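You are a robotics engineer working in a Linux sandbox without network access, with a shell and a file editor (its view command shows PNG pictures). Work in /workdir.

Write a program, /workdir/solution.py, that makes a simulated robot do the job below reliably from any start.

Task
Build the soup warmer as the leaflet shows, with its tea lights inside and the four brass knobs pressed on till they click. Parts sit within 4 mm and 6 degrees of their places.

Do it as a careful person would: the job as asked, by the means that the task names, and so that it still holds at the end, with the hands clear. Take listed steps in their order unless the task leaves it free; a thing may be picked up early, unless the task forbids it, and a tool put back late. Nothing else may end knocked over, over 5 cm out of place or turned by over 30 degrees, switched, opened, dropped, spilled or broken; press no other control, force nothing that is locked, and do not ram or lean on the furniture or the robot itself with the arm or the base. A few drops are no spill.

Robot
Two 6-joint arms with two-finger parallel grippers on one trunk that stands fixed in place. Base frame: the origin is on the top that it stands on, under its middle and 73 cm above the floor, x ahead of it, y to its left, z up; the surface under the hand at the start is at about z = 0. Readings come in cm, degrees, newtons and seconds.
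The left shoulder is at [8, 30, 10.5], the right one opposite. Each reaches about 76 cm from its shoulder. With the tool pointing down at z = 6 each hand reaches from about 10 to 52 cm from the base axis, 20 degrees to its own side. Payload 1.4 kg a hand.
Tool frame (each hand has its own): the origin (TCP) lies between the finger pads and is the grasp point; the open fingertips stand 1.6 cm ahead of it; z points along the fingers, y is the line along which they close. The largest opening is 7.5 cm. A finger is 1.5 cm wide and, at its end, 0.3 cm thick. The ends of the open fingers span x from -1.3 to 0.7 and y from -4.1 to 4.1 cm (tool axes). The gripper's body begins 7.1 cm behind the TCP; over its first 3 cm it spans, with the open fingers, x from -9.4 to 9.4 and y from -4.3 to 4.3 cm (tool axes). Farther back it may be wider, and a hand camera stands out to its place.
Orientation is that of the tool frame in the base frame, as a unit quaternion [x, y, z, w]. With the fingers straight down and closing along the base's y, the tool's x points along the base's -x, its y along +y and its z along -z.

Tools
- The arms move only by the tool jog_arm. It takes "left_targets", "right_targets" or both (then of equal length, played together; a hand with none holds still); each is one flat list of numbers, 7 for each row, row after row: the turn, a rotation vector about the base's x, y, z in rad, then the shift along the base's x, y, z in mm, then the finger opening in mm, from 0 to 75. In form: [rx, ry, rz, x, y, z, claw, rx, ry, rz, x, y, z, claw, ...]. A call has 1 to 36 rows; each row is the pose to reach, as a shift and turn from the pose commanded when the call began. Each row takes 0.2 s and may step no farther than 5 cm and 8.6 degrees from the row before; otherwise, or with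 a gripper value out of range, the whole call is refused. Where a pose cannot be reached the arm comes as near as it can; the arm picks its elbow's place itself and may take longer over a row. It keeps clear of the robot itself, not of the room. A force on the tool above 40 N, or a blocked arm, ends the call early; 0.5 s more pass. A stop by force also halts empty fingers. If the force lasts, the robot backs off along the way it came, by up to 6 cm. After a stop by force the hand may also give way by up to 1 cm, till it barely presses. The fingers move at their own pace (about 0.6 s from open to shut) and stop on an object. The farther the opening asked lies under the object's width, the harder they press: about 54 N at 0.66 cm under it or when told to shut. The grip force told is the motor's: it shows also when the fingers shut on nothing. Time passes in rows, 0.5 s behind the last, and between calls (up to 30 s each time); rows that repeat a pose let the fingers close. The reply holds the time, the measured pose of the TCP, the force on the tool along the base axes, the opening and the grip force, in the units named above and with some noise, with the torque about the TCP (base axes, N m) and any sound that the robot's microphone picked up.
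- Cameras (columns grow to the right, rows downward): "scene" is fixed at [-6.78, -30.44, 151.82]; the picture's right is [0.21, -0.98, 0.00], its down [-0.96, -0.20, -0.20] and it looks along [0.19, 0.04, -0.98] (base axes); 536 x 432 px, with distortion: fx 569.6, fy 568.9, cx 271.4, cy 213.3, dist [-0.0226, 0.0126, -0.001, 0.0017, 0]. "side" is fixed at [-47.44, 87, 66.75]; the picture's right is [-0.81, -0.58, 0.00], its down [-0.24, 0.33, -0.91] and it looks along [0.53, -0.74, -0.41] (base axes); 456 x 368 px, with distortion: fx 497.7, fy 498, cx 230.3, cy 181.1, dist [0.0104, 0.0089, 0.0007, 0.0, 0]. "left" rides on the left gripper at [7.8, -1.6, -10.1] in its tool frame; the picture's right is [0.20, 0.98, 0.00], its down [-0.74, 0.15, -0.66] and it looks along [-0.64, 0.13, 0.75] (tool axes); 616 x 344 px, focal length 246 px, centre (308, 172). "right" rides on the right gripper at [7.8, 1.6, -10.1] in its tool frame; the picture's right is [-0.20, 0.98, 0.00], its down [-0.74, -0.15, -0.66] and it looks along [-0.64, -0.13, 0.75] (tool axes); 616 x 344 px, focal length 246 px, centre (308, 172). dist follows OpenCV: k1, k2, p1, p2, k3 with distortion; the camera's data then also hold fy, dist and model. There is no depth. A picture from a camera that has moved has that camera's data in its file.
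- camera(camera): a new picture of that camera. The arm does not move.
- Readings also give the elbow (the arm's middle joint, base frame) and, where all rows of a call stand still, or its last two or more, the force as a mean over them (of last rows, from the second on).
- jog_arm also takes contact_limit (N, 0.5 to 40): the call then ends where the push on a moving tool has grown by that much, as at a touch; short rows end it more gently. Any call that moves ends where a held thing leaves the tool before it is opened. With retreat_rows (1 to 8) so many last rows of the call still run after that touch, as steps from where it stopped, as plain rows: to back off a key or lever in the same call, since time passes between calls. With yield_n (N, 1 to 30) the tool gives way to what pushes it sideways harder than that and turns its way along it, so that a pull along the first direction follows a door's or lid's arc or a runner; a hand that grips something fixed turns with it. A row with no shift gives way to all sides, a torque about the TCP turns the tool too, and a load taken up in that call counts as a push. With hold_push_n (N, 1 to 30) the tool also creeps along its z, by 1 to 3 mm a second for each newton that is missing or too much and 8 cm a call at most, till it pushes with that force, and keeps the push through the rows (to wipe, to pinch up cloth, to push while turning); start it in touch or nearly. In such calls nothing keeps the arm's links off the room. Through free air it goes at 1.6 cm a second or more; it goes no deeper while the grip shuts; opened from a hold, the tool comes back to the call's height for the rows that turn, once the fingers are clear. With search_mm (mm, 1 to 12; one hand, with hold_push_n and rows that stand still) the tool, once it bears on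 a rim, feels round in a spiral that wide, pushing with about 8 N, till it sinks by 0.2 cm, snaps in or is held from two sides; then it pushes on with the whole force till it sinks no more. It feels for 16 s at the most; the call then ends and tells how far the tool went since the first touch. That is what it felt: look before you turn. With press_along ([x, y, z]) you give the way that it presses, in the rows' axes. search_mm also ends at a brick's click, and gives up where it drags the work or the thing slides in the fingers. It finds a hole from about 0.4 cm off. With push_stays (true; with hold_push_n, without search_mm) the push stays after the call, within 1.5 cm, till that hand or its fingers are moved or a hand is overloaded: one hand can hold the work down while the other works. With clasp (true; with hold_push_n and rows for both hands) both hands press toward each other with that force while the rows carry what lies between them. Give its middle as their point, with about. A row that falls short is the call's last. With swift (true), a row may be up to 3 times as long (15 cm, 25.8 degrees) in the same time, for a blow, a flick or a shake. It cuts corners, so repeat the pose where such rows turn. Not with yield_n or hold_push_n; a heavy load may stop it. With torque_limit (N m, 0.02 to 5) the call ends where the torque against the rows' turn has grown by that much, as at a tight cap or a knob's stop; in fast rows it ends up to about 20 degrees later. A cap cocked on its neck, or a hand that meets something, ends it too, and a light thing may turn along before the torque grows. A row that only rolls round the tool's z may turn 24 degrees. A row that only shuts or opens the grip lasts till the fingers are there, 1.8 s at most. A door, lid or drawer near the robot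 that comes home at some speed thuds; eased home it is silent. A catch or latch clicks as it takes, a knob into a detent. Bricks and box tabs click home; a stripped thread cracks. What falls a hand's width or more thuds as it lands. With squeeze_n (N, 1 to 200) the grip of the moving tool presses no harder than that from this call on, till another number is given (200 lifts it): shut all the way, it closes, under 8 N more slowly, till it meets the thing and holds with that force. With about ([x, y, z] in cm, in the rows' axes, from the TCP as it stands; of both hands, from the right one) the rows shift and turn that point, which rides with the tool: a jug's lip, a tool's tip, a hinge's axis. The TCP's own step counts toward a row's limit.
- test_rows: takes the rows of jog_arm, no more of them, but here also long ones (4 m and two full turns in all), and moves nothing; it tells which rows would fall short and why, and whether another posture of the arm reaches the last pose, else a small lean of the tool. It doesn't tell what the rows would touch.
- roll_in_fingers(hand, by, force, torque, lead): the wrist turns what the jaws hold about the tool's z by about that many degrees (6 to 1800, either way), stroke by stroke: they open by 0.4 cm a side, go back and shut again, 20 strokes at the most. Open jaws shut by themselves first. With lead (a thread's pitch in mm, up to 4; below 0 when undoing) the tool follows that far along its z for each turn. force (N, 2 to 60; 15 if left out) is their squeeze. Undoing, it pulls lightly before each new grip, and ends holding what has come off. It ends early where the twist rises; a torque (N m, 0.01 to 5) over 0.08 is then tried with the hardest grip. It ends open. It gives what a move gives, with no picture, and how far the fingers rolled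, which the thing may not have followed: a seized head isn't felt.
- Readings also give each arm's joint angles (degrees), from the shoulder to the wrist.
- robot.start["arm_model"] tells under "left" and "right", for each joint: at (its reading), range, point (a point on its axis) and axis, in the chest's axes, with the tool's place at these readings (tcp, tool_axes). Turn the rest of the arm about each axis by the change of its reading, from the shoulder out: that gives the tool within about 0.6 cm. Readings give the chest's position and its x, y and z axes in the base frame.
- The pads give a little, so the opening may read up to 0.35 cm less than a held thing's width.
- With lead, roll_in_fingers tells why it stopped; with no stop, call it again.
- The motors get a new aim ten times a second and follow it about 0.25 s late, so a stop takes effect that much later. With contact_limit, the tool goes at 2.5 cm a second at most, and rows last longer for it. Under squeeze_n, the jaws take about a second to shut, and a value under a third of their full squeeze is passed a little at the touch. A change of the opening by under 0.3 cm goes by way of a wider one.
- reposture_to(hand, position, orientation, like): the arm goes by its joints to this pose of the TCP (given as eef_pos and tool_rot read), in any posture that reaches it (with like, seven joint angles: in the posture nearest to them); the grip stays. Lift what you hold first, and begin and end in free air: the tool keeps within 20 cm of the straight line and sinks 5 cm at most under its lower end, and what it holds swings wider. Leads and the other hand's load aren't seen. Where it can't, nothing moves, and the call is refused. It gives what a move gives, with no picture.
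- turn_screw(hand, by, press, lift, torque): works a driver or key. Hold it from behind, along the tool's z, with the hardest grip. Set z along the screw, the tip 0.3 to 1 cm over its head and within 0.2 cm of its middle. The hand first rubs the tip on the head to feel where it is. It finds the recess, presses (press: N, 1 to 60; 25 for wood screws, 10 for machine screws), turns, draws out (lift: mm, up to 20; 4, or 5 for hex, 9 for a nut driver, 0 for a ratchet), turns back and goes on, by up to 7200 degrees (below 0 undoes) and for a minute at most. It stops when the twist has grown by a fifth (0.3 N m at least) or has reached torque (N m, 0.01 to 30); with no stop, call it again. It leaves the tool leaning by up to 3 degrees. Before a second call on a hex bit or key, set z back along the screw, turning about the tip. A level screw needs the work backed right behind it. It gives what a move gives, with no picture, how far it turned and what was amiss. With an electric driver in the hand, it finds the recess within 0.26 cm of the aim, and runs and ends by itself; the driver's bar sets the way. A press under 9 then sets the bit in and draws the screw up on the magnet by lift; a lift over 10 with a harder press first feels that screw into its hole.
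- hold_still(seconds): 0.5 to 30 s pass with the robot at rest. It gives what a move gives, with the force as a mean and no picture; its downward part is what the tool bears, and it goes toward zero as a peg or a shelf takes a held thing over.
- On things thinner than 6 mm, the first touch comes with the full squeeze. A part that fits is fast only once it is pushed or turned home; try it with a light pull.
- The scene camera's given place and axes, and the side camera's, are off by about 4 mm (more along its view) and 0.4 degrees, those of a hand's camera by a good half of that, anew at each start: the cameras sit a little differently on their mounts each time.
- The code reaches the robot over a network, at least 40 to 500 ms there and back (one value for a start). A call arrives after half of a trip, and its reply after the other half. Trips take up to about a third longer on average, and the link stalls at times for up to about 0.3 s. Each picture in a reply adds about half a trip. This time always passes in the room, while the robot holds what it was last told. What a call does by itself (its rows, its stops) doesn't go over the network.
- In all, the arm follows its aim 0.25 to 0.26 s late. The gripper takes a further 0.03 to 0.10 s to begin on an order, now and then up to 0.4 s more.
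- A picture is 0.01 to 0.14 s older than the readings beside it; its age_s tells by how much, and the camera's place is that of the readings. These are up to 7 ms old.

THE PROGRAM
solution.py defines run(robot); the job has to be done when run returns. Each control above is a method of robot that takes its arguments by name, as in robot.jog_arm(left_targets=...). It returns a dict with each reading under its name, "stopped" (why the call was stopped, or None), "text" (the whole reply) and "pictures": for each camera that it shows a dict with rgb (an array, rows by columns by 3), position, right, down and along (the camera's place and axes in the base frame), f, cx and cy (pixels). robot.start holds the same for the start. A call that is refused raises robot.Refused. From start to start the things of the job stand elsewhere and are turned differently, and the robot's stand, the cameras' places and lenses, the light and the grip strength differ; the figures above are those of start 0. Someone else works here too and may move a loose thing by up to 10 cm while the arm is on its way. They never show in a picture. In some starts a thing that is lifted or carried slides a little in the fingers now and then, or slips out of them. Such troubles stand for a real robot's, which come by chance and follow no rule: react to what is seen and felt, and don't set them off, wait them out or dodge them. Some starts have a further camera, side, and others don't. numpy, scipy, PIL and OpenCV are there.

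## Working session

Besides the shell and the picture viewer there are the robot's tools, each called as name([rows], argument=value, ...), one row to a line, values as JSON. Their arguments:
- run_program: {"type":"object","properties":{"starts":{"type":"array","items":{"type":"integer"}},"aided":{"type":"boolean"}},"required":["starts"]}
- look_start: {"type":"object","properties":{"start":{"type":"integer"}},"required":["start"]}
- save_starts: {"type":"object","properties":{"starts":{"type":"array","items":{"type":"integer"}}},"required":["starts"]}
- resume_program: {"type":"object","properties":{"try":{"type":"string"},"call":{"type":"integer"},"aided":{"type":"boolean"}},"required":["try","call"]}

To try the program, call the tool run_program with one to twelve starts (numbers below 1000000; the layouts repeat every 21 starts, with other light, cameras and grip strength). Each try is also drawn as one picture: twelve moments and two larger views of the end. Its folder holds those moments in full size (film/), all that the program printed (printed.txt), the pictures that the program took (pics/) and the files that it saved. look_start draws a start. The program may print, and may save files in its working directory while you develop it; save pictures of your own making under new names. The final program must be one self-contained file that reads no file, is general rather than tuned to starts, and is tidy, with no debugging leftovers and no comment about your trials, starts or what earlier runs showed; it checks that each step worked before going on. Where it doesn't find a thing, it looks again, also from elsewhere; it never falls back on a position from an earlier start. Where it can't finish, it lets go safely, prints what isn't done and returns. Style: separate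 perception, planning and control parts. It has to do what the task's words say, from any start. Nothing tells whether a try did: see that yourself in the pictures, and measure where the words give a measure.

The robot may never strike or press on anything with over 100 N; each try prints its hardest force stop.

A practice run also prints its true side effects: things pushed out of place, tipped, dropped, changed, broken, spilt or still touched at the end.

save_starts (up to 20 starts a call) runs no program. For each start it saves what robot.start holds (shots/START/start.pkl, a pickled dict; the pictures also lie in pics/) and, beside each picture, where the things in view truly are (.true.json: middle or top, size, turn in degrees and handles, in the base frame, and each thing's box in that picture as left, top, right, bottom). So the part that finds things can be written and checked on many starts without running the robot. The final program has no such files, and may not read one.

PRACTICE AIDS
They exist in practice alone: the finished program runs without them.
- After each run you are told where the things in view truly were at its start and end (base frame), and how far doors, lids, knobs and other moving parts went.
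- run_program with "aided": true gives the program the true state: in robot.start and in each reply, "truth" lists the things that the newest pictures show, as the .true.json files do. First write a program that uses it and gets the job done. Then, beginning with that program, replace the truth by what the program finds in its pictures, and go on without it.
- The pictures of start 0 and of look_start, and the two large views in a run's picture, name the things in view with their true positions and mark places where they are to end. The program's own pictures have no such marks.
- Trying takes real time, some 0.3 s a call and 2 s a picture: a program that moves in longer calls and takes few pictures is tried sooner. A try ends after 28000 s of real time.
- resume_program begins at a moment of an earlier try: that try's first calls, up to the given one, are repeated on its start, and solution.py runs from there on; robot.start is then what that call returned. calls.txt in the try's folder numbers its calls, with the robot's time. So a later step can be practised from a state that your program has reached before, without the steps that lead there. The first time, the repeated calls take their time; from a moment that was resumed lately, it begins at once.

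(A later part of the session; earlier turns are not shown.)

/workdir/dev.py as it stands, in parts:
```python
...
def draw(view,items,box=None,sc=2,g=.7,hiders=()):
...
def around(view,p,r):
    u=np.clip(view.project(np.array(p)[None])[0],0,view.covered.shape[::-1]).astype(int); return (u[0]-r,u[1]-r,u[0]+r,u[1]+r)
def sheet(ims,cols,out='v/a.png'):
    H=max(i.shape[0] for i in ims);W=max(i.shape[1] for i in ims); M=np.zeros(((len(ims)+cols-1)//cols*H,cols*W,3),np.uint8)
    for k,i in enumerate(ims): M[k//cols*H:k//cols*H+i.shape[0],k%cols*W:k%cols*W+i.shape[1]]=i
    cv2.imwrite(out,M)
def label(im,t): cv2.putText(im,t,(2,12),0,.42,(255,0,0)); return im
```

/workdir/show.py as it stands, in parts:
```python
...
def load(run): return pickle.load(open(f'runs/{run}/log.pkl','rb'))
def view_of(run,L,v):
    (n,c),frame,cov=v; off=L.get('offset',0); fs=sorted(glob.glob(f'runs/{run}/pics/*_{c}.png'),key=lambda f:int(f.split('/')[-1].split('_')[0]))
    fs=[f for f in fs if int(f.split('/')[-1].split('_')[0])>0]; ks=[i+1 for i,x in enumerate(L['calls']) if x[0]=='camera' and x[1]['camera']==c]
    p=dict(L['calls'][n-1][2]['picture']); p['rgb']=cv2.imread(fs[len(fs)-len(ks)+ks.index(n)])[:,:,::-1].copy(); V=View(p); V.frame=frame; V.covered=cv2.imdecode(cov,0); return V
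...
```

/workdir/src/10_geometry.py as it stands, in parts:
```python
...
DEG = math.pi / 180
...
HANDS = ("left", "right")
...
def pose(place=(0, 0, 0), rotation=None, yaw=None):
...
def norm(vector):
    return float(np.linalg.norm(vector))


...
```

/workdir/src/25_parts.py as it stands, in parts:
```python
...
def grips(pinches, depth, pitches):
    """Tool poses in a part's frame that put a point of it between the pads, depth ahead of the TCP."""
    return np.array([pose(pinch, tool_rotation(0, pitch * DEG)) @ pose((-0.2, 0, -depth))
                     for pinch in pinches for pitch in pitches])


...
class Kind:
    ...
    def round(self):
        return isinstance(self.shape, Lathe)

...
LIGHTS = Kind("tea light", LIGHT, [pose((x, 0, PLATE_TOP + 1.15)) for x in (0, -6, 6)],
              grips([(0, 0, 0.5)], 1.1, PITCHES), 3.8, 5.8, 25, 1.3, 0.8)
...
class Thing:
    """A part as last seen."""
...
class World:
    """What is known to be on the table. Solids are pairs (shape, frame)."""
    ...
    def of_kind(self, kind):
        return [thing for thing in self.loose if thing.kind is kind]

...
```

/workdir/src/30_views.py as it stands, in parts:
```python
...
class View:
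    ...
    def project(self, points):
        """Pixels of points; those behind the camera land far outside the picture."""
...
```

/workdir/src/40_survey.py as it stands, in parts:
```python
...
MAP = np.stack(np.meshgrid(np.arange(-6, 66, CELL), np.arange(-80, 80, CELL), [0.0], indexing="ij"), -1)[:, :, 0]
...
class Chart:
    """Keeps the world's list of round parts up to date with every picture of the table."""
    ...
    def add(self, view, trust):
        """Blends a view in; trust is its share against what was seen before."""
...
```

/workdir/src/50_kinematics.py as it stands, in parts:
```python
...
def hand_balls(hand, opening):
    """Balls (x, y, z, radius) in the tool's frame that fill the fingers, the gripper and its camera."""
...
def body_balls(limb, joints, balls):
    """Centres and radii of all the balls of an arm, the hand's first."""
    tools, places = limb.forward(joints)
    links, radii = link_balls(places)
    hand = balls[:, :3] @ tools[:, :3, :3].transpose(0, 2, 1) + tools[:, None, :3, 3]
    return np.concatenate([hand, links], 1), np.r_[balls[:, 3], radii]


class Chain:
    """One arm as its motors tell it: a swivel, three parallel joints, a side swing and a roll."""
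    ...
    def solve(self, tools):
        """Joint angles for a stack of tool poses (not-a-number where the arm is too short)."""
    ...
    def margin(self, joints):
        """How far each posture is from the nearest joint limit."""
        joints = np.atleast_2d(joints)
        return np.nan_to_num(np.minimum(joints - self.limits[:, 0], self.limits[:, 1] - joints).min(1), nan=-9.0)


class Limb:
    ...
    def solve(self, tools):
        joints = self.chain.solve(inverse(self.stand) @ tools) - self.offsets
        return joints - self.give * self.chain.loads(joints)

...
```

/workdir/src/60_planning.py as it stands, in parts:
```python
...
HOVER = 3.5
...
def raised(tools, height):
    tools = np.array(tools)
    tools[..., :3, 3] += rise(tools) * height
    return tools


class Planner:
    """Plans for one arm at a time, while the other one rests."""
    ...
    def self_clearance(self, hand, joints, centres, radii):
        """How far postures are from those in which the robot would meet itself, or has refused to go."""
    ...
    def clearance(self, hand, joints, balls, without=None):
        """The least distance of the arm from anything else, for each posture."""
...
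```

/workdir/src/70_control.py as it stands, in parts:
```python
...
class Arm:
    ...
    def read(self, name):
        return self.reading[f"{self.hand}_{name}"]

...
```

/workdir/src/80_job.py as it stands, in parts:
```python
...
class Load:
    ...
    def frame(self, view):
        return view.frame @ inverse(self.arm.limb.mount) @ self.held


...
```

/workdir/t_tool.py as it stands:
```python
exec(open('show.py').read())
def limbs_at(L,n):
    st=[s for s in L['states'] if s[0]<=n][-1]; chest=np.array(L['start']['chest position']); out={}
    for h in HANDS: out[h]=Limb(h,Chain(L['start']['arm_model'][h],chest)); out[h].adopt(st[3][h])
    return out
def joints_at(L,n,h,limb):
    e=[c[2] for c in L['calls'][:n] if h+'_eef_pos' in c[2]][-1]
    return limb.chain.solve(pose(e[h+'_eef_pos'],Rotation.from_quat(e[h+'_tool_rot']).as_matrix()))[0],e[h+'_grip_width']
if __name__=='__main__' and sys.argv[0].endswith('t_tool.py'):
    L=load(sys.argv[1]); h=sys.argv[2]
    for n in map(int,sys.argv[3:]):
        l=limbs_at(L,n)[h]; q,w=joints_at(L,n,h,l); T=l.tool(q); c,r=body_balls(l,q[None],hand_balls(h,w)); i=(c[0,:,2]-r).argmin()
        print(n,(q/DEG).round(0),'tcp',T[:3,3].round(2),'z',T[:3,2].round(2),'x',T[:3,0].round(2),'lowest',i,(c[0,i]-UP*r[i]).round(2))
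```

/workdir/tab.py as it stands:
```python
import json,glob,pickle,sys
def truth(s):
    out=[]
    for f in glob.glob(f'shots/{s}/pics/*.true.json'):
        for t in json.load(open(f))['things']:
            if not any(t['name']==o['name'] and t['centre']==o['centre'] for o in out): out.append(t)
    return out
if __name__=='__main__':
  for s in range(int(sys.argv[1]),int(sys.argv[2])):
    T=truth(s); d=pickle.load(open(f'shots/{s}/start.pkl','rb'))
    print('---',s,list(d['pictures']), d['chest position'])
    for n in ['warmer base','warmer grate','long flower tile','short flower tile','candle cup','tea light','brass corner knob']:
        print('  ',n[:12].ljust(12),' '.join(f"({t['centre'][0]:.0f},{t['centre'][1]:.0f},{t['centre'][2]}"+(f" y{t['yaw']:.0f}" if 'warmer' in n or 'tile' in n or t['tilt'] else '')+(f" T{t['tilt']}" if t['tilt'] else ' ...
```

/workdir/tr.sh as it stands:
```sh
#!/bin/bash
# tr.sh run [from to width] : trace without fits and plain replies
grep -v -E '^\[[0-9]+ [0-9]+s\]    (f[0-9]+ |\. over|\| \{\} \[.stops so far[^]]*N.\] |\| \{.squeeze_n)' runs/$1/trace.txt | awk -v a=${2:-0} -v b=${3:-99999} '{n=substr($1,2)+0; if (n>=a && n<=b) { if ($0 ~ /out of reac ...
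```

```bash
cd /workdir; ./tr.sh 016_start11 60 1200 130 | grep -v -E 'confirm|\? |\. in|SEATED| seat ' | head -100; python3 tab.py 11 12
```

```text
[65] base [30.73 -5.04 0. ] 85.1 truth [30.0, -5.0, 4.8] y-94.0 T0 [-75, -75] grate[39.1 29.3 2.4]T0 long tile[44.9 -35.4 3.7]T0 l
[65] cal left 4 rms 0.54 [-0.82 -0.41 -0.77 -4.47 -3.97 -1.63] [-0. -0.04 0.03] [-1.06 0.16 0.02]
[65] cal right 6 rms 0.58 [-0.69 -0.11 0.18 -1.08 0.31 -0.96] [0.09 -0.08 -0.27] [0.05 0.21 0.14]
[65] examine cup[9.6 -5. 0.8]T0 right
[71] -> truth [9.1, -5.2, 0.9] y114.0 T0 cup[9.7 -4.9 0.9]T0r-0.05 cup[3.3 13.9 0.8]T0 cup[20.4 44.8 0.8]T0
[71] pick right cup[9.7 -4.9 0.9]T0r c1.5 ->0 [30.7 -5. 2.6]T0 pitch5
[93] examine cup[3.3 13.9 0.8]T0 left
[97] TROUBLE the left arm cannot get to a place
 REACH 100 the arm would meet the robot's body; short by 1.1 cm and 6.0 degrees
[100] TROUBLE the left arm did not get to a place
[100] -> truth [2.9, 14.1, 0.9] y111.0 T0 cup[3.3 13.9 0.8]T0 cup[20.4 44.8 0.8]T0
[100] recover
[101] examine cup[3.3 13.9 0.8]T0 left
 REACH 105 the arm would meet the robot's body; short by 0.5 cm and 0.0 degrees
[107] TROUBLE the left arm cannot get to a place
[108] TROUBLE the left arm cannot get to a place
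[110] TROUBLE the left arm cannot get to a place
[111] TROUBLE the left arm cannot get to a place
[112] TROUBLE the left arm cannot get to a place
[112] -> truth [2.9, 14.1, 0.9] y111.0 T0 cup[4. 13.9 0.9]T0l-0.12 cup[20.4 44.8 0.8]T0
[112] examine cup[20.4 44.8 0.8]T0 left
[120] -> truth [19.6, 44.8, 1.4] y20.0 T14 cup[4. 13.9 0.9]T0l-0.12 cup[20.9 44.9 1.5]T14l+0.00
[120] pick left cup[20.9 44.9 1.5]T14l c1.5 ->2 [31.1 0.8 2.6]T0 pitch4
[150] pick left cup[4. 13.9 0.9]T0l c2.0 ->1 [30.2 -11. 2.6]T0 pitch15
[151] TROUBLE the left arm cannot get to a place
[151] examine cup[4. 13.9 0.9]T0l right
[163] -> truth [2.9, 14.1, 0.9] y111.0 T0 cup[3.7 14.4 0.9]T0r+0.00
[163] pick right cup[3.7 14.4 0.9]T0r c2.1 ->1 [30.2 -11. 2.6]T0 pitch25
[192] examine tl[21. 35.2 1.6]T0 left
[202] -> truth [20.0, 35.2, 1.8] y-103.0 T0 tl[21.2 35.2 1.7]T0l+0.18 tl[43.5 6.7 0.8]T0 tl[18.3 20.5 0.8]T0
[202] pick left tl[21.2 35.2 1.7]T0l c2.3 ->2 [31.2 0.8 3. ]T0 pitch5
[231] examine tl[43.5 6.7 0.8]T0 left
[239] -> truth [42.5, 6.6, 0.9] y161.0 T0 tl[43.4 6.5 0.8]T0l+0.24 tl[18.3 20.5 0.8]T0
[239] pick left tl[43.4 6.5 0.8]T0l c2.5 ->0 [30.8 -4.9 3. ]T0 pitch10
[251] TROUBLE a tl cannot be seated as it is held
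[251] -> truth [30.5, 1.1, 3.1] y149.0 T0 NOT
[251] recover
[252] set_down
[261] examine tl[15. 6. 0.9]T0l left
[267] -> truth [14.0, 6.2, 0.9] y117.0 T0 tl[15. 6.3 0.8]T0l-0.08 tl[18.3 20.5 0.8]T0
[267] examine tl[15. 6.3 0.8]T0l right
[278] -> truth [14.0, 6.2, 0.9] y117.0 T0 tl[14.8 6.4 0.8]T0r-0.03
[278] pick right tl[14.8 6.4 0.8]T0r c2.1 ->1 [30.3 -10.9 3. ]T0 pitch5
[303] search tl
[405] TROUBLE no tl was found
[405] -> tl[50.4 -24.5 0.8]T0
[405] recover
[406] examine tl[50.4 -24.5 0.8]T0 right
[414] -> truth [29.7, -11.1, 3.1] y81.0 T0 tl[50.4 -29.6 0.8]T0
[414] examine tl[50.4 -29.6 0.8]T0 right
[421] -> truth [29.7, -11.1, 3.1] y81.0 T0
[421] search tl
[425] -> tl[21. 32.2 1.6]T0
[425] examine tl[21. 32.2 1.6]T0 left
[432] -> truth [12.2, 25.2, 0.9] y178.0 T0
[432] search tl
[459] -> tl[9.3 0.4 0.8]T0
[459] examine tl[9.3 0.4 0.8]T0 right
[467] -> truth [30.5, 1.1, 3.1] y149.0 T0
[467] search tl
[496] -> tl[41.7 -19.4 0.8]T0
[496] examine tl[41.7 -19.4 0.8]T0 right
[503] -> truth [29.7, -11.1, 3.1] y81.0 T0
[503] search tl
[547] TROUBLE no tl was found
[547] -> tl[13.2 25.3 0.8]T0
[547] recover
[548] examine tl[13.2 25.3 0.8]T0 left
[554] -> truth [12.2, 25.2, 0.9] y178.0 T0 tl[13.1 25.5 0.8]T0l+0.22
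[554] pick left tl[13.1 25.5 0.8]T0l c3.8 ->0 [30.6 -5.2 3. ]T0 pitch15
[555] TROUBLE the left arm cannot get to a place
[555] pick left tl[13.1 25.5 0.8]T0l c3.7 ->None [15. 6. 0.9]T0 pitch25
[556] TROUBLE the left arm cannot get to a place
[556] pick left tl[13.1 25.5 0.8]T0l c4.7 ->None [15. 6. 0.9]T0 pitch25
[557] TROUBLE the left arm cannot get to a place
[557] pick left tl[13.1 25.5 0.8]T0l c5.6 ->None [15. 6. 0.9]T0 pitch25
[566] set_down
[574] examine tl[15. 6. 0.9]T0l left
[581] -> truth [14.1, 5.8, 0.9] y-137.0 T0 tl[15.1 5.8 0.8]T0l-0.02
[581] examine tl[15.1 5.8 0.8]T0l right
[592] -> truth [14.1, 5.8, 0.9] y-137.0 T0 tl[14.9 6. 0.8]T0r-0.01
[592] pick right tl[14.9 6. 0.8]T0r c2.1 ->0 [30.6 -5.2 3. ]T0 pitch5
[623] examine long tile[39.5 -35.4 3.7]T0 right
[630] -> truth [38.8, -35.5, 3.7] y-90.0 T0 long tile[44.9 -35.4 3.7]T0 long tile[39.1 -35.8 3.7]T0r-0.04
[630] pick right long tile[39.1 -35.8 3.7]T0r c3.6 ->1 [25.2 -4.7 4.6]T0 pitch5
[664] examine long tile[44.9 -35.4 3.7]T0 right
[670] -> truth [44.2, -35.5, 3.7] y-90.0 T0 long tile[44.5 -36. 3.7]T0r-0.10
[670] pick right long tile[44.5 -36. 3.7]T0r c3.9 ->0 [36.2 -5.5 4.6]T0 pitch10
[708] examine short tile[33.6 -28.6 3.7]T0 right
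[714] -> truth [33.0, -28.7, 3.7] y-90.0 T0 short tile[33.5 -28.8 3.7]T0r-0.11 short tile[33.7 -42.2 3.7]T0
[714] pick right short tile[33.5 -28.8 3.7]T0r c2.5 ->0 [29.8 -15. 4.6]T0 pitch5
[748] examine short tile[33.7 -42.2 3.7]T0 right
[754] -> truth [33.0, -42.3, 3.7] y-90.0 T0 short tile[33.1 -42.6 3.7]T0r-0.03
[754] pick right short tile[33.1 -42.6 3.7]T0r c3.0 ->1 [31.4 5. 4.6]T0 pitch20
[795] examine grate[39.1 29.3 2.4]T0 left
[804] -> truth [38.5, 29.3, 2.4] y-90.0 T0 grate[39.5 29.1 2.4]T0l+0.19
[804] pick left grate[39.5 29.1 2.4]T0l c0.3 ->0 [30.7 -5.1 8.1]T0 pitch20
[837] examine knob[25.5 -49.4 1.7]T0 right
[846] -> truth [25.2, -49.3, 1.8] y84.0 T0 knob[25.2 -49.4 1.7]T0r+0.07 knob[17.7 -4.7 0.8]T0 knob[41.4 -15.2 0.8]T0 knob[14.4 -30
[846] pick right knob[25.2 -49.4 1.7]T0r c1.1 ->1 [24.4 -14.3 9.4]T0 pitch5
--- 11 ['scene', 'right', 'left', 'side'] [-0.0, -0.01, 10.51]
   warmer base  (30,-5,4.8 y-94)
   warmer grate (38,29,2.4 y-90)
   long flower  (44,-36,3.7 y-90) (39,-36,3.7 y-90)
   short flower (33,-29,3.7 y-90) (33,-42,3.7 y-90)
   candle cup   (3,14,0.9) (20,45,1.4 y20 T14) (9,-5,0.9)
   tea light    (42,7,0.9) (20,35,1.8) (18,20,1.6 y-174 T30)
   brass corner (17,-4,0.9) (41,-15,0.9) (14,-31,0.9) (25,-49,1.8)
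```

```bash
cd /workdir; ./tr.sh 016_start14 120 1200 130 | grep -v -E 'confirm|\? |\. in|SEATED| seat ' | head -40; python3 tab.py 14 15; grep -c . runs/016_start14/trace.txt; tail -3 runs/016_start14/printed.txt
```

```text
[122] examine cup[27. 65.5 0.8]T0 left
[129] -> truth [27.3, 64.8, 1.7] y-84.0 T24 cup[26.9 65.4 1.6]T23l+0.00
[129] pick left cup[26.9 65.4 1.6]T23l c2.2 ->2 [36.1 29.5 2.6]T0 pitch12
[159] examine tl[6.6 49.6 0.8]T0 left
[167] -> truth [2.7, 40.3, 0.9] y-42.0 T0 tl[21.3 64. 1.6]T0
[167] examine tl[21.3 64. 1.6]T0 left
[173] -> truth [21.5, 63.0, 1.8] y-90.0 T0 tl[21.2 63.6 1.7]T0l-0.06
[173] pick left tl[21.2 63.6 1.7]T0l c2.1 ->2 [36.1 29.4 3. ]T0 pitch5
[196] search tl
[258] -> tl[17.1 25. 0.8]T0
[258] examine tl[17.1 25. 0.8]T0 left
[265] -> truth [17.0, 24.0, 0.9] y-82.0 T0 tl[16.8 24.6 0.8]T0l+0.03
[265] pick left tl[16.8 24.6 0.8]T0l c2.1 ->0 [35.9 23.6 3. ]T0 pitch0
[292] search tl
[329] TROUBLE no tl was found
[329] -> 
[329] recover
[330] search tl
[428] TROUBLE no tl was found
[428] -> tl[42.9 7.9 0.8]T0
[428] recover
[429] examine tl[42.9 7.9 0.8]T0 left
[440] -> truth [36.1, 22.8, 3.1] y-113.0 T0 tl[32.7 -25.1 0.8]T0
[440] examine tl[32.7 -25.1 0.8]T0 right
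[450] -> truth [36.1, 22.8, 3.1] y-113.0 T0 tl[62.1 44.2 0.8]T0
[450] examine tl[62.1 44.2 0.8]T0 left
[458] -> truth [36.2, 28.4, 3.1] y-150.0 T0 tl[33. -26. 0.8]T0
[458] examine tl[33. -26. 0.8]T0 right
[466] -> truth [36.1, 22.8, 3.1] y-113.0 T0 tl[49.5 43.6 0.8]T0
[466] examine tl[49.5 43.6 0.8]T0 left
[475] -> truth [36.2, 28.4, 3.1] y-150.0 T0 tl[41.1 8.2 0.8]T0
[475] examine tl[41.1 8.2 0.8]T0 left
[484] -> truth [36.1, 22.8, 3.1] y-113.0 T0
[484] search tl
[488] -> tl[51.6 43.3 0.8]T0
[488] examine tl[51.6 43.3 0.8]T0 left
[494] -> truth [36.2, 28.4, 3.1] y-150.0 T0
[494] search tl
[501] -> tl[59.1 44.8 0.8]T0
[501] examine tl[59.1 44.8 0.8]T0 left
--- 14 ['scene', 'right', 'left', 'side'] [-0.0, -0.01, 10.5]
   warmer base  (36,23,4.8 y-92)
   warmer grate (39,50,2.4 y-90)
   long flower  (43,-9,3.7 y-92) (38,-9,3.7 y-92)
   short flower (32,-2,3.7 y-92) (32,-16,3.7 y-92)
   candle cup   (27,65,1.7 y-84 T24) (28,50,1.8) (24,41,1.8)
   tea light    (22,63,1.8) (7,49,0.9) (17,24,0.9)
   brass corner (35,4,1.8) (22,13,0.9) (30,-25,1.1 y1 T88) (22,-31,0.9)
409
Not done, because a tea light took too many tries. Still to be fitted: 1 x tea light, 2 x long tile, 2 x short tile, 1 x grate, 4 x knob.
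seated 5 calls 855 time 1565.5 cpu 372 | 329 no tea light was found | 428 no tea light was found | 655 no tea light was found
```

```bash
cd /workdir; cat chartdata.py; cat > t_where.py <<'E'
exec(open('t_tool.py').read())
def world_of(L,ws):
    chest=np.array(L['start']['chest position']); w=World([Chain(L['start']['arm_model'][h],chest).foot for h in HANDS])
    w.base,w.middle,w.boards=ws['base'],ws['middle'],ws['boards']; w.fixtures=[(globals()[a],b) for a,b in ws['fixtures']]
    w.loose=[Thing(globals()[k],f,e,l) for k,f,e,l in ws['loose']]; w.seated={(globals()[k],i):f for k,i,f in ws['seated']}; return w
if sys.argv[0].endswith('t_where.py'):
  run=sys.argv[1]; L=load(run); kind=globals()[sys.argv[2]]; p=np.array([float(sys.argv[3]),float(sys.argv[4]),1.5]); a,b=int(sys.argv[5]),int(sys.argv[6]); ims=[]
  near=np.linalg.norm((MAP-p)[...,:2],axis=-1)<1.5
  for n,pv,trust,ws,T in L['chart']:
    if not a<=n<=b: continue
    v=view_of(run,L,pv); u=v.project(p[None])[0]
    if not (0<u[0]<v.covered.shape[1] and 0<u[1]<v.covered.shape[0]): continue
    w=world_of(L,ws); c=Chart(w); c.add(v,1); s=c.scores[kind][near]; s=np.nanmax(s) if np.isfinite(s).any() else np.nan
    r=int(max(14,7*v.focal[0]/norm(v.eye-p))); ims.append(label(cv2.resize(draw(v,[],around(v,p,r),1,.8),(200,200),interpolation=cv2.INTER_CUBIC),f"{n} {pv[0][1]} {s:.2f} {norm((v.eye-p)[:2])/(v.eye-p)[2]:.1f}"))
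  sheet(ims[:24],6)
E
export OMP_NUM_THREADS=1; python3 t_where.py 016_start14 LIGHTS 2.3 40.9 160 330; cp v/a.png v/b.png; python3 t_where.py 016_start6 CUPS 0.9 11.8 0 345; cp v/a.png v/c.png;  python3 t_where.py 016_start11 LIGHTS 13.1 25.4 200 550; python3 -c "
import cv2,numpy as np
cv2.imwrite('v/a.png',np.vstack([cv2.imread(f'v/{c}.png')[:400] for c in 'bca']))"
```

```text
exec(open('show.py').read())
from tab import truth
TN={'candle cup':CUPS,'tea light':LIGHTS,'brass corner knob':KNOBS}
def world_of(ws):
    w=World([]); w.base,w.middle,w.boards=ws['base'],ws['middle'],list(ws['boards']); w.fixtures=[(globals()[a],b) for a,b in ws['fixtures']]
    w.loose=[Thing(globals()[k],f,e,l) for k,f,e,l in ws['loose']]; w.seated={(globals()[k],i):f for k,i,f in ws['seated']}; return w
def chart_views(pre,skip=('011_start5',),every=1):
    for run in sorted(glob.glob(f'runs/{pre}*')):
        run=run[5:]
        if run in skip: continue
        L=load(run); T0=truth(int(run.split('start')[1])%21); tb=[t for t in T0 if t['name']=='warmer base'][0]['centre']
        for j,(n,v,trust,ws,tr) in enumerate(L['chart']):
            if v[0][1]!='scene' and j>14 and j%every: continue
            w=world_of(ws); off=np.r_[w.base[:2,3]-tb[:2],0]
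            tr=[e for nn,k,e in L['calls'][v[0][0]-1:v[0][0]]][0].get('truth',tr)
            yield run,j,view_of(run,L,v),w,[(TN[t['name']],np.array(t['centre'])+off,t['tilt']) for t in tr if t['name'] in TN],[(TN[t['name']],np.array(t['centre'])+off) for t in T0 if t['name'] in TN]
```

View /workdir/v/a.png

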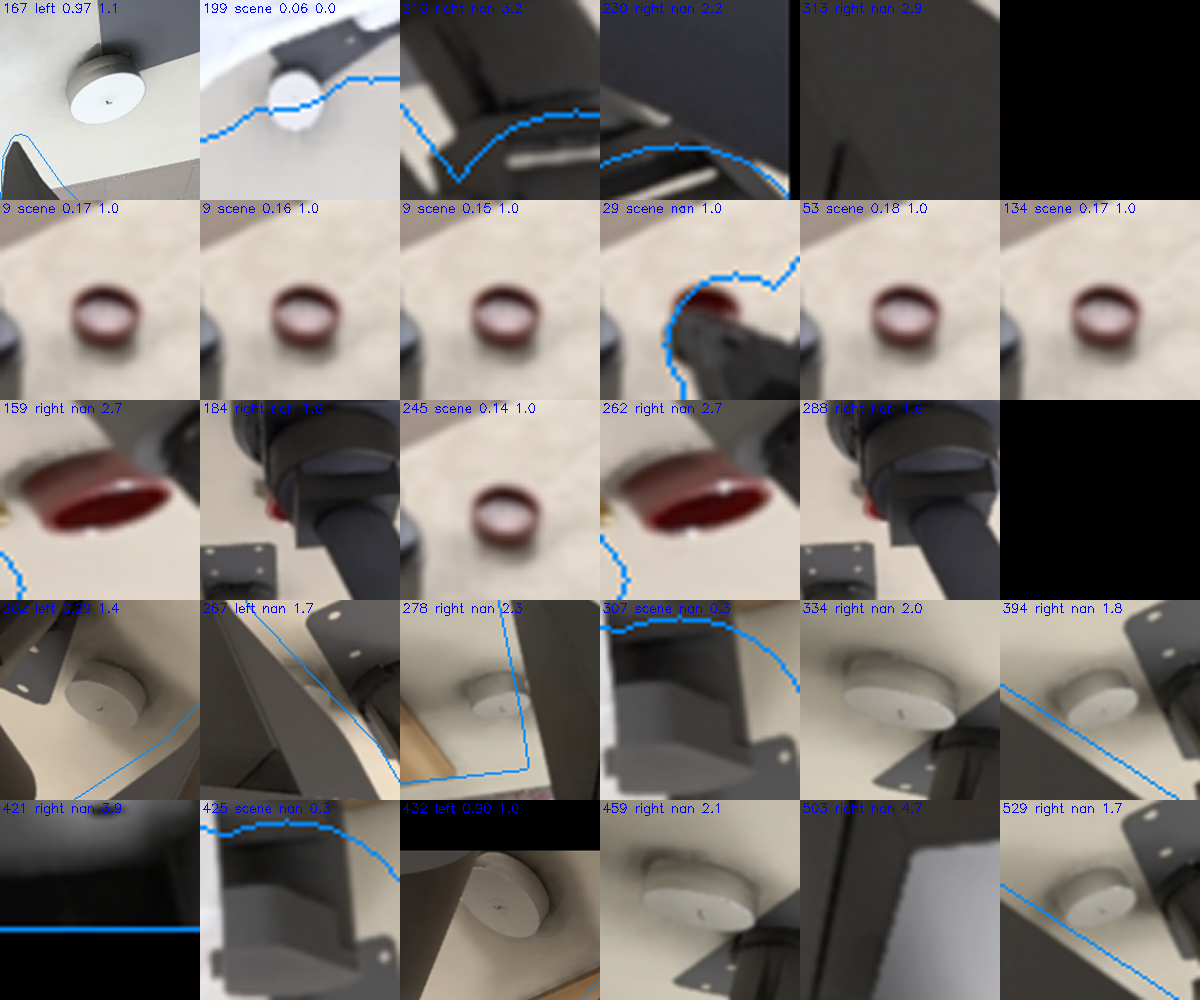

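```bash
cd /workdir; cat > t_why.py <<'E'
exec(open('t_where.py').read())
def planner_at(L,n):
    st=[s for s in L['states'] if s[0]<=n][-1]; w=world_of(L,st[2]); P=Planner(limbs_at(L,n),w); P.rests=st[4]; return w,P
def why(P,hand,t,G,heights=(0,HOVER/2,HOVER+.5)):
    tools=((t.frame@t.kind.spins)[None]@G[:,None]).reshape(-1,4,4); l=P.limbs[hand]; ok=~((abs(tools[:,2,1])>.55)|(tools[:,2,2]>-.4)); b=hand_balls(hand,t.kind.opening)
    m=np.min([l.chain.margin(l.solve(raised(tools,h))) for h in heights],0); ok&=m>1*DEG; idx=np.flatnonzero(ok); R=[]
    if not len(idx): print(hand,'no reach'); return
    for h in heights:
        q=l.solve(raised(tools[idx],h)); c,r=body_balls(l,q,b); R.append((P.self_clearance(hand,q,c,r),P.clearance(hand,q,b,t)))
    R=np.min(R,0)
    for i in np.argsort(-R[1])[:5]: print(hand,'margin',round(m[idx[i]]/DEG),'self',R[0,i].round(2),'all',R[1,i].round(2),(l.solve(tools[idx[i]])[0]/DEG).round(0),'grip',idx[i]//len(t.kind.spins))
if sys.argv[0].endswith('t_why.py'):
    L=load('016_start9'); w,P=planner_at(L,417); t=w.of_kind(LIGHTS)[0]; print(t.frame[:3,3],t.frame[:3,2], P.limbs['left'].chain.limits/DEG)
    for h in HANDS: why(P,h,t,LIGHTS.grips)
    print('wide'); G=grips([(0,0,.5)],1.1,range(-60,66,5))
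    for h in HANDS: why(P,h,t,G)
    L=load('016_start14'); w,P=planner_at(L,200); t=Thing(LIGHTS,pose((2.4,40.9,.8))); why(P,'left',t,LIGHTS.grips)
E
OMP_NUM_THREADS=1 python3 t_why.py; ./tr.sh 016_start11 846 1200 130 | grep -v -E 'confirm|\? |\. in|SEATED| seat |\|' | tail -22
```

```text
[16.82 34.33  1.14] [-0.28 -0.02  0.96] [[-148.  173.]
 [ -88.  118.]
 [   2.  175.]
 [ -88.   88.]
 [   2.  178.]
 [-118.  118.]]
left margin 19 self -0.6 all -0.6 [-68.  -8. 146.  57.  67.  12.] grip 0
left margin 20 self -1.1 all -1.1 [-67. -15. 148.  56.  68.  14.] grip 1
left margin 22 self -1.16 all -1.16 [-57. -28. 150.  54.  73.  13.] grip 3
left margin 21 self -1.36 all -1.36 [-58. -21. 148.  55.  72.  11.] grip 2
left margin 19 self -1.38 all -1.38 [-59.  -8. 143.  57.  70.   7.] grip 0
right margin 38 self -4.52 all -4.52 [ 82.  59.  46.  26.  88. -23.] grip 14
right margin 44 self -5.26 all -5.26 [ 84.  57.  53.  19. 100. -11.] grip 14
right margin 41 self -6.66 all -6.66 [ 87.  58.  53.  17. 112.   1.] grip 14
right margin 28 self -7.92 all -7.92 [ 89.  63.  45.  22. 125.  14.] grip 14
wide
left margin 10 self 0.22 all 0.18 [-17.  21. 126.  69.  90.  -6.] grip 1
left margin 9 self 0.39 all 0.08 [-28.  22. 125.  70.  84.  -6.] grip 1
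left margin 11 self 0.03 all 0.03 [-38.  18. 127.  68.  79.  -4.] grip 2
left margin 11 self -0.04 all -0.04 [-28.  17. 127.  67.  84.  -6.] grip 2
left margin 11 self -0.15 all -0.15 [ -7.  19. 127.  68.  96.  -7.] grip 1
right margin 30 self -1.32 all -1.32 [ 74.  65.  36.  36.  55. -49.] grip 24
right margin 42 self -0.67 all -1.64 [ 73.  62.  45.  27.  51. -47.] grip 25
right margin 60 self -2.18 all -2.18 [ 77.  53.  63.  10.  66. -34.] grip 24
right margin 61 self -1.54 all -2.48 [ 75.  52.  70.   0.  63. -33.] grip 25
right margin 51 self -2.71 all -2.71 [ 78.  56.  55.  19.  70. -35.] grip 23
left margin 12 self 0.61 all 0.54 [-122.    5.  134.   66.   85.   10.] grip 0
left margin 14 self 0.27 all 0.27 [-121.   -1.  136.   64.   85.   11.] grip 1
left margin 15 self 0.03 all 0.03 [-120.   -7.  139.   62.   86.   12.] grip 2
left margin 12 self 1.76 all -0.07 [-130.    2.  136.   65.   82.   17.] grip 0
left margin 14 self 1.65 all -0.1 [-128.   -3.  138.   63.   83.   18.] grip 1
[938] recover
[939] set_down
[947] examine knob[15. 6. 1.]T0r right
[953] -> truth [14.3, 6.0, 0.9] y-156.0 T0 knob[15.1 6.2 0.8]T0r+0.13 knob[17.7 -4.7 0.8]T0 knob[41.4 -15.2 0.8]T0 knob[14.4 -30.2
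[953] examine knob[17.7 -4.7 0.8]T0 right
[959] -> truth [16.8, -4.4, 0.9] y-166.0 T0 knob[15.1 6.2 0.8]T0r+0.13 knob[17.5 -4.3 0.8]T0r+0.16 knob[41.4 -15.2 0.8]T0 knob[14.
[959] pick right knob[17.5 -4.3 0.8]T0r c1.1 ->1 [24.3 -14.4 9.3]T0 pitch5
[988] pick right knob[15.1 6.2 0.8]T0r c1.2 ->0 [35.3 -15.4 9.4]T0 pitch10
[1037] examine knob[41.4 -15.2 0.8]T0 right
[1045] -> truth [41.3, -14.9, 0.9] y170.0 T0 knob[41.7 -15.2 0.8]T0r-0.02 knob[14.4 -30.2 0.8]T0
[1045] pick right knob[41.7 -15.2 0.8]T0r c1.4 ->3 [26.1 5.4 9.3]T0 pitch10
[1050] examine knob[41.7 -15.2 0.8]T0r right
[1057] -> truth [41.3, -14.9, 0.9] y170.0 T0 knob[41.8 -15.2 0.8]T0r+0.03 knob[14.4 -30.2 0.8]T0
[1057] pick right knob[41.8 -15.2 0.8]T0r c1.4 ->3 [26.1 5.4 9.3]T0 pitch10
[1060] examine knob[41.8 -15.2 0.8]T0r right
[1067] -> truth [41.3, -14.9, 0.9] y170.0 T0 knob[41.8 -15.2 0.8]T0r-0.01 knob[14.4 -30.2 0.8]T0
[1067] pick right knob[41.8 -15.2 0.8]T0r c1.4 ->3 [26.1 5.4 9.3]T0 pitch15
[1098] examine knob[14.4 -30.2 0.8]T0 right
[1098] -> truth [14.0, -30.9, 0.9] y-153.0 T0
[1098] search knob
[1100] -> 
[1100] Traceback (most recent call last):
```

```bash
cd /workdir; ./tr.sh 016_start11 846 939 170 | grep -v -E 'confirm|\? ' | head -24; grep -E "^\[(104[5-9]|1050|105[7-9]|1060) " runs/016_start11/trace.txt | cut -c1-150; python3 t_in.py 016_start11 855 938 | awk 'NR%3==0' | cut -c1-120
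```

```text
[846] -> truth [25.2, -49.3, 1.8] y84.0 T0 knob[25.2 -49.4 1.7]T0r+0.07 knob[17.7 -4.7 0.8]T0 knob[41.4 -15.2 0.8]T0 knob[14.4 -30.2 0.8]T0
[846] pick right knob[25.2 -49.4 1.7]T0r c1.1 ->1 [24.4 -14.3 9.4]T0 pitch5
[856] seat 1
[875] . in [1.4 -0.4 13.1 -1.3 -0.8 -0.1] 0.4 1.31
[876] | {'hold_push_n': 20, 'press_along': [0, 0, -1], 'search_mm': 3} ['the right tool went since the first touch: [-0.02, 0.01, -0.01]'] [-2.5, -2.6, 8.4] 2.08 58.9
[894] . in [-0.8 1.5 16. -1.7 -1.6 -0. ] 0.4 1.6
[895] | {'hold_push_n': 20, 'press_along': [0, 0, -1], 'search_mm': 3} ['the right tool went since the first touch: [-0.02, 0.0, 0.01]'] [-0.8, -2.2, 9.8] 2.08 58.9
[910] . in [1.5 -0.4 12.5 -1.4 -1.1 -0.2] 0.4 1.25
[911] | {'hold_push_n': 20, 'press_along': [0, 0, -1], 'search_mm': 3} ['the right tool went since the first touch: [-0.01, 0.0, 0.0]'] [0.9, -2.1, 10.2] 2.08 59.6
[933] . in [-0.7 -0.4 13. -1.3 -1.3 -0.2] 0.4 1.3
[934] | {'hold_push_n': 20, 'press_along': [0, 0, -1], 'search_mm': 3} ['the right tool went since the first touch: [-0.02, 0.01, 0.0]'] [0.7, -0.4, 8.4] 2.08 58.8
[938] TROUBLE a knob does not go into its seat
[938] -> truth [23.7, -14.1, 10.8] y169.0 T2 NOT
[938] recover
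[939] set_down
[1045 1819s]    f420 BOARD sup 0.89 n21 d4.0 at [33.91 29.35 -0.  ] T0 moved [ 0.   0.6 -0.  -0.  -0.   0. ]
[1045 1819s]    f421 BOARD sup 0.89 n79 d1.6 at [ 33.15 -35.74  -0.01] T0 moved [-0.8  1.4 -0.1  0.   0.  -0.1]
[1045 1819s]    f422 KNOB sup 0.65 n199 d1.7 at [ 41.74 -15.2    0.8 ] T0 moved [ 3.4 -0.  -0.2 -0.  -0.  -0. ]
[1045 1819s]    -> truth [41.3, -14.9, 0.9] y170.0 T0 knob[ 41.7 -15.2   0.8]T0r-0.02 knob[ 14.4 -30.2   0.8]T0
[1045 1819s] pick right knob[ 41.7 -15.2   0.8]T0r c1.4 ->3 [26.1  5.4  9.3]T0 pitch10
[1050 1833s]    f423 KNOB sup 0.00 n0 d3.0 at [ 41.74 -15.2    0.8 ] T0 moved [0. 0. 0. 0. 0. 0.]
[1050 1833s] examine knob[ 41.7 -15.2   0.8]T0r right
[1057 1844s]    f424 BOARD sup 0.85 n78 d2.8 at [33.73 29.41  0.01] T0 moved [-1.7  1.2  0.1 -0.  -0.   0.1]
[1057 1844s]    f425 BOARD sup 0.83 n43 d1.8 at [ 33.09 -35.8   -0.01] T0 moved [-0.6 -0.6 -0.1  0.   0.   0. ]
[1057 1844s]    f426 KNOB sup 0.74 n199 d1.7 at [ 41.78 -15.17   0.85] T0 moved [ 0.5  0.3  0.3  0.   0.  -0. ]
[1057 1844s]    -> truth [41.3, -14.9, 0.9] y170.0 T0 knob[ 41.8 -15.2   0.8]T0r+0.03 knob[ 14.4 -30.2   0.8]T0
[1057 1844s] pick right knob[ 41.8 -15.2   0.8]T0r c1.4 ->3 [26.1  5.4  9.3]T0 pitch10
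[1060 1855s]    f427 KNOB sup 0.00 n0 d3.0 at [ 41.78 -15.17   0.85] T0 moved [0. 0. 0. 0. 0. 0.]
[1060 1855s] examine knob[ 41.8 -15.2   0.8]T0r right
865 f 314 est [ 2.9  1.6 11.8] true [ 4.  3. 12.] T 1 ray [ 0.5  0.3 -0.8] held [0.22 0.12 1.23] 0.89 48 B 0.87 179
877 f 323 est [ 0.1  1.3 13.5] true [ 2.  3. 12.] T 1 ray [ 0.6  0.3 -0.8] held [0.29 0.13 1.07] 0.87 48 B 0.87 175
888 f 332 est [ 0.4  0.6 15.2] true [ 2.  3. 15.] T 1 ray [ 0.6  0.3 -0.8] held [0.24 0.12 1.15] 0.86 48 B 0.87 178
898 f 341 est [ 1.1  1.2 11.6] true [ 2.  3. 12.] T 1 ray [ 0.5  0.3 -0.8] held [0.21 0.12 1.23] 0.89 48 B 0.89 175
912 f 350 est [ 0.3  1.4 13.1] true [ 2.  3. 12.] T 3 ray [ 0.6  0.3 -0.7] held [0.25 0.12 1.13] 0.87 48 B 0.87 177
925 f 359 est [ 0.8 -0.9 11. ] true [ 2.  1. 11.] T 2 ray [ 0.5  0.3 -0.8] held [0.2  0.11 1.24] 0.91 48 B 0.88 175
935 f 368 est [ 0.  -0.8 13.4] true [ 2.  2. 12.] T 2 ray [ 0.6  0.3 -0.7] held [0.27 0.13 1.1 ] 0.87 48 B 0.87 176
```

```bash
cd /workdir; ./tr.sh 016_start7 590 1000 150 | grep -v -E 'confirm|\? ' | head -70
```

```text
[590] . in [0.4 0.1 6.1 -0.7 -0.2 -0.3] 0.4 0.61
[592] | {} ['heard: snap'] [2.3, -1.8, 4.0] 2.04 50.7
[595] -> truth [24.6, -24.6, 9.4] y-53.0 T0 SEATED
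[595] examine knob[34.5 -26.9 0.8]T0 right
[603] -> truth [34.2, -26.5, 1.1] y-175.0 T90 knob[34. -26.6 1.1]T87r+0.20 knob[12.9 -22.1 0.8]T0
[603] examine knob[12.9 -22.1 0.8]T0 right
[610] -> truth [13.0, -22.5, 0.9] y-56.0 T0 knob[34. -26.6 1.1]T87r+0.20 knob[12.7 -22.7 0.8]T0r-0.19
[610] pick right knob[34. -26.6 1.1]T87r c3.3 ->2 [32.5 -3.4 9.3]T0 pitch37
[622] seat 2
[636] . in [0.2 -0.4 10.2 -0.3 -0.2 -0.1] 0.4 1.02
[637] | {'hold_push_n': 20, 'press_along': [0, 0, -1], 'search_mm': 3} ['the right tool went since the first touch: [0.48, 0.37, -0.33]', 'stopped in 
[658] TROUBLE the base is not where it was
[658] -> truth [32.9, -2.1, 11.0] y-131.0 T10 NOT
[658] recover
[659] set_down
[668] examine knob[34. -26.6 1.2]T87r right
[675] -> truth [34.0, -26.7, 1.1] y-176.0 T90 knob[12.7 -22.7 0.8]T0r-0.19 knob[33.8 -26.8 1.1]T86r+0.14
[675] find_base_anew
[678] examine knob[12.7 -22.7 0.8]T0r left
[686] -> truth [13.0, -22.5, 0.9] y-56.0 T0 knob[12.9 -22.9 0.8]T0l+0.05 knob[33.8 -26.8 1.1]T86r+0.14
[686] pick left knob[12.9 -22.9 0.8]T0l c3.3 ->2 [32.5 -3.4 9.3]T0 pitch50
[687] TROUBLE the left arm cannot get to a place
[687] pick right knob[33.8 -26.8 1.1]T86r c3.4 ->0 [35.4 -23.1 9.3]T0 pitch31
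[700] seat 0
[713] . in [0.7 -10.3 10.9 -0.9 -0.4 -2.5] 0.4 1.09
[714] | {'hold_push_n': 20, 'press_along': [0, 0, -1], 'search_mm': 3} ['the right tool went since the first touch: [-0.24, 0.41, -0.06]'] [-4.4, -3.5
[716] | {'hold_push_n': 20, 'press_along': [0, 0, -1]} [] [-10.5, -6.4, 16.8] 2.07 50.8
[717] | {'hold_push_n': 2, 'press_along': [0, 0, -1]} [] [6.2, -2.8, 5.0] 2.07 51.6
[718] | {'hold_push_n': 28, 'press_along': [0, 0, -1]} ['stopped in row 5 (right hand): the force on the tool passed its limit at 57 N (the readings a
[719] | {'hold_push_n': 2, 'press_along': [0, 0, -1]} [] [0.4, -1.2, -1.1] 2.07 50.8
[731] . in [0.8 2.5 4.7 3.9 0.8 -0.4] 0.4 0.47
[734] . in [1.2 2.2 5.1 0.2 -0.7 0. ] -0.15 0.51
[735] | {'hold_push_n': 20, 'press_along': [0, 0, -1]} [] [-6.6, -5.0, 22.0] 2.07 50.8
[736] | {'hold_push_n': 2, 'press_along': [0, 0, -1]} [] [-4.8, -2.8, 8.0] 2.07 51.0
[737] | {'hold_push_n': 28, 'press_along': [0, 0, -1]} [] [-9.8, -6.2, 28.4] 2.07 50.7
[738] | {'hold_push_n': 2, 'press_along': [0, 0, -1]} [] [-5.9, -3.0, 10.2] 2.07 51.3
[756] | {} ['stopped in row 6 (right hand): the force on the tool passed its limit at 40 N (the readings are from after the stop); the commanded pose 
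[756] TROUBLE the right arm stopped in row 6 (right hand): the force on the tool passed its limit at 40 N (the readings are from after the stop); the 
[756] -> truth [36.5, -22.3, 10.6] y-142.0 T11 NOT
[756] recover
[757] set_down
[767] examine knob[33.8 -26.8 1.2]T86r right
[774] -> truth [33.8, -26.4, 1.1] y-177.0 T90 knob[12.9 -22.9 0.8]T0l+0.05 knob[33.6 -26.5 1.1]T85r+0.17
[774] pick right knob[33.6 -26.5 1.1]T85r c3.2 ->2 [32.9 -3.4 9.3]T0 pitch35
[785] seat 2
[796] . in [1.1 -1.1 10.7 -0.8 -0.3 -0. ] 0.4 1.07
[797] | {'hold_push_n': 20, 'press_along': [0, 0, -1], 'search_mm': 3} ['the right tool went since the first touch: [0.77, 0.84, -0.13]'] [1.4, 1.1, 2
[813] . in [0.8 -2. 10.4 -1.1 -1.2 -0. ] 0.4 1.04
[814] | {'hold_push_n': 20, 'press_along': [0, 0, -1], 'search_mm': 3} ['the right tool went since the first touch: [-0.17, -0.07, -1.12]', 'stopped i
[816] | {'hold_push_n': 20, 'press_along': [0, 0, -1]} ['heard: snap'] [-18.4, -16.7, 19.9] 2.08 50.6
[817] | {'hold_push_n': 2, 'press_along': [0, 0, -1]} [] [-9.9, -9.3, 6.7] 2.08 51.1
[820] -> truth [33.2, -3.3, 9.4] y-135.0 T0 SEATED
[820] pick left knob[12.9 -22.9 0.8]T0l c3.4 ->0 [35.8 -23.2 9.3]T0 pitch50
[840] seat 0
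[864] . in [0.8 0.3 10. -0.2 0.6 -0.2] 0.4 1.0
[865] | {'hold_push_n': 20, 'press_along': [0, 0, -1], 'search_mm': 3} ['the left tool went since the first touch: [0.67, -0.42, -0.67]', 'stopped in 
[867] | {'hold_push_n': 20, 'press_along': [0, 0, -1]} [] [-1.7, 2.5, 15.1] 2.1 50.7
[868] | {'hold_push_n': 2, 'press_along': [0, 0, -1]} [] [-3.0, 5.4, 6.8] 2.1 51.1
[869] | {'hold_push_n': 28, 'press_along': [0, 0, -1]} [] [-3.8, 5.4, 22.8] 2.1 51.0
[870] | {'hold_push_n': 2, 'press_along': [0, 0, -1]} [] [-5.1, 9.8, 9.7] 2.1 50.5
[892] . in [-0.8 -3.5 9.9 -0.7 0.8 -0.1] 0.4 0.99
[893] | {'hold_push_n': 20, 'press_along': [0, 0, -1], 'search_mm': 3} ['the left tool went since the first touch: [0.73, -0.58, -0.4]', 'stopped in r
[918] . in [-3.3 -0.8 9.6 -0.7 1.1 -0.2] 0.4 0.96
[919] | {'hold_push_n': 20, 'press_along': [0, 0, -1], 'search_mm': 3} ['the left tool went since the first touch: [0.63, -0.66, -0.44]', 'stopped in 
[944] . in [1.1 -4.1 10.1 -0.4 1. 0.2] 0.4 1.01
[945] | {'hold_push_n': 20, 'press_along': [0, 0, -1], 'search_mm': 3} ['the left tool went since the first touch: [0.63, -0.54, -0.51]', 'stopped in 
[947] | {'hold_push_n': 20, 'press_along': [0, 0, -1]} [] [-2.1, 2.6, 14.7] 2.1 51.5
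[948] | {'hold_push_n': 2, 'press_along': [0, 0, -1]} [] [-2.8, 5.8, 8.1] 2.1 50.6
[949] | {'hold_push_n': 28, 'press_along': [0, 0, -1]} [] [-2.9, 6.2, 22.4] 2.1 51.4
[950] | {'hold_push_n': 2, 'press_along': [0, 0, -1]} [] [-4.4, 7.1, 7.8] 2.1 50.6
```

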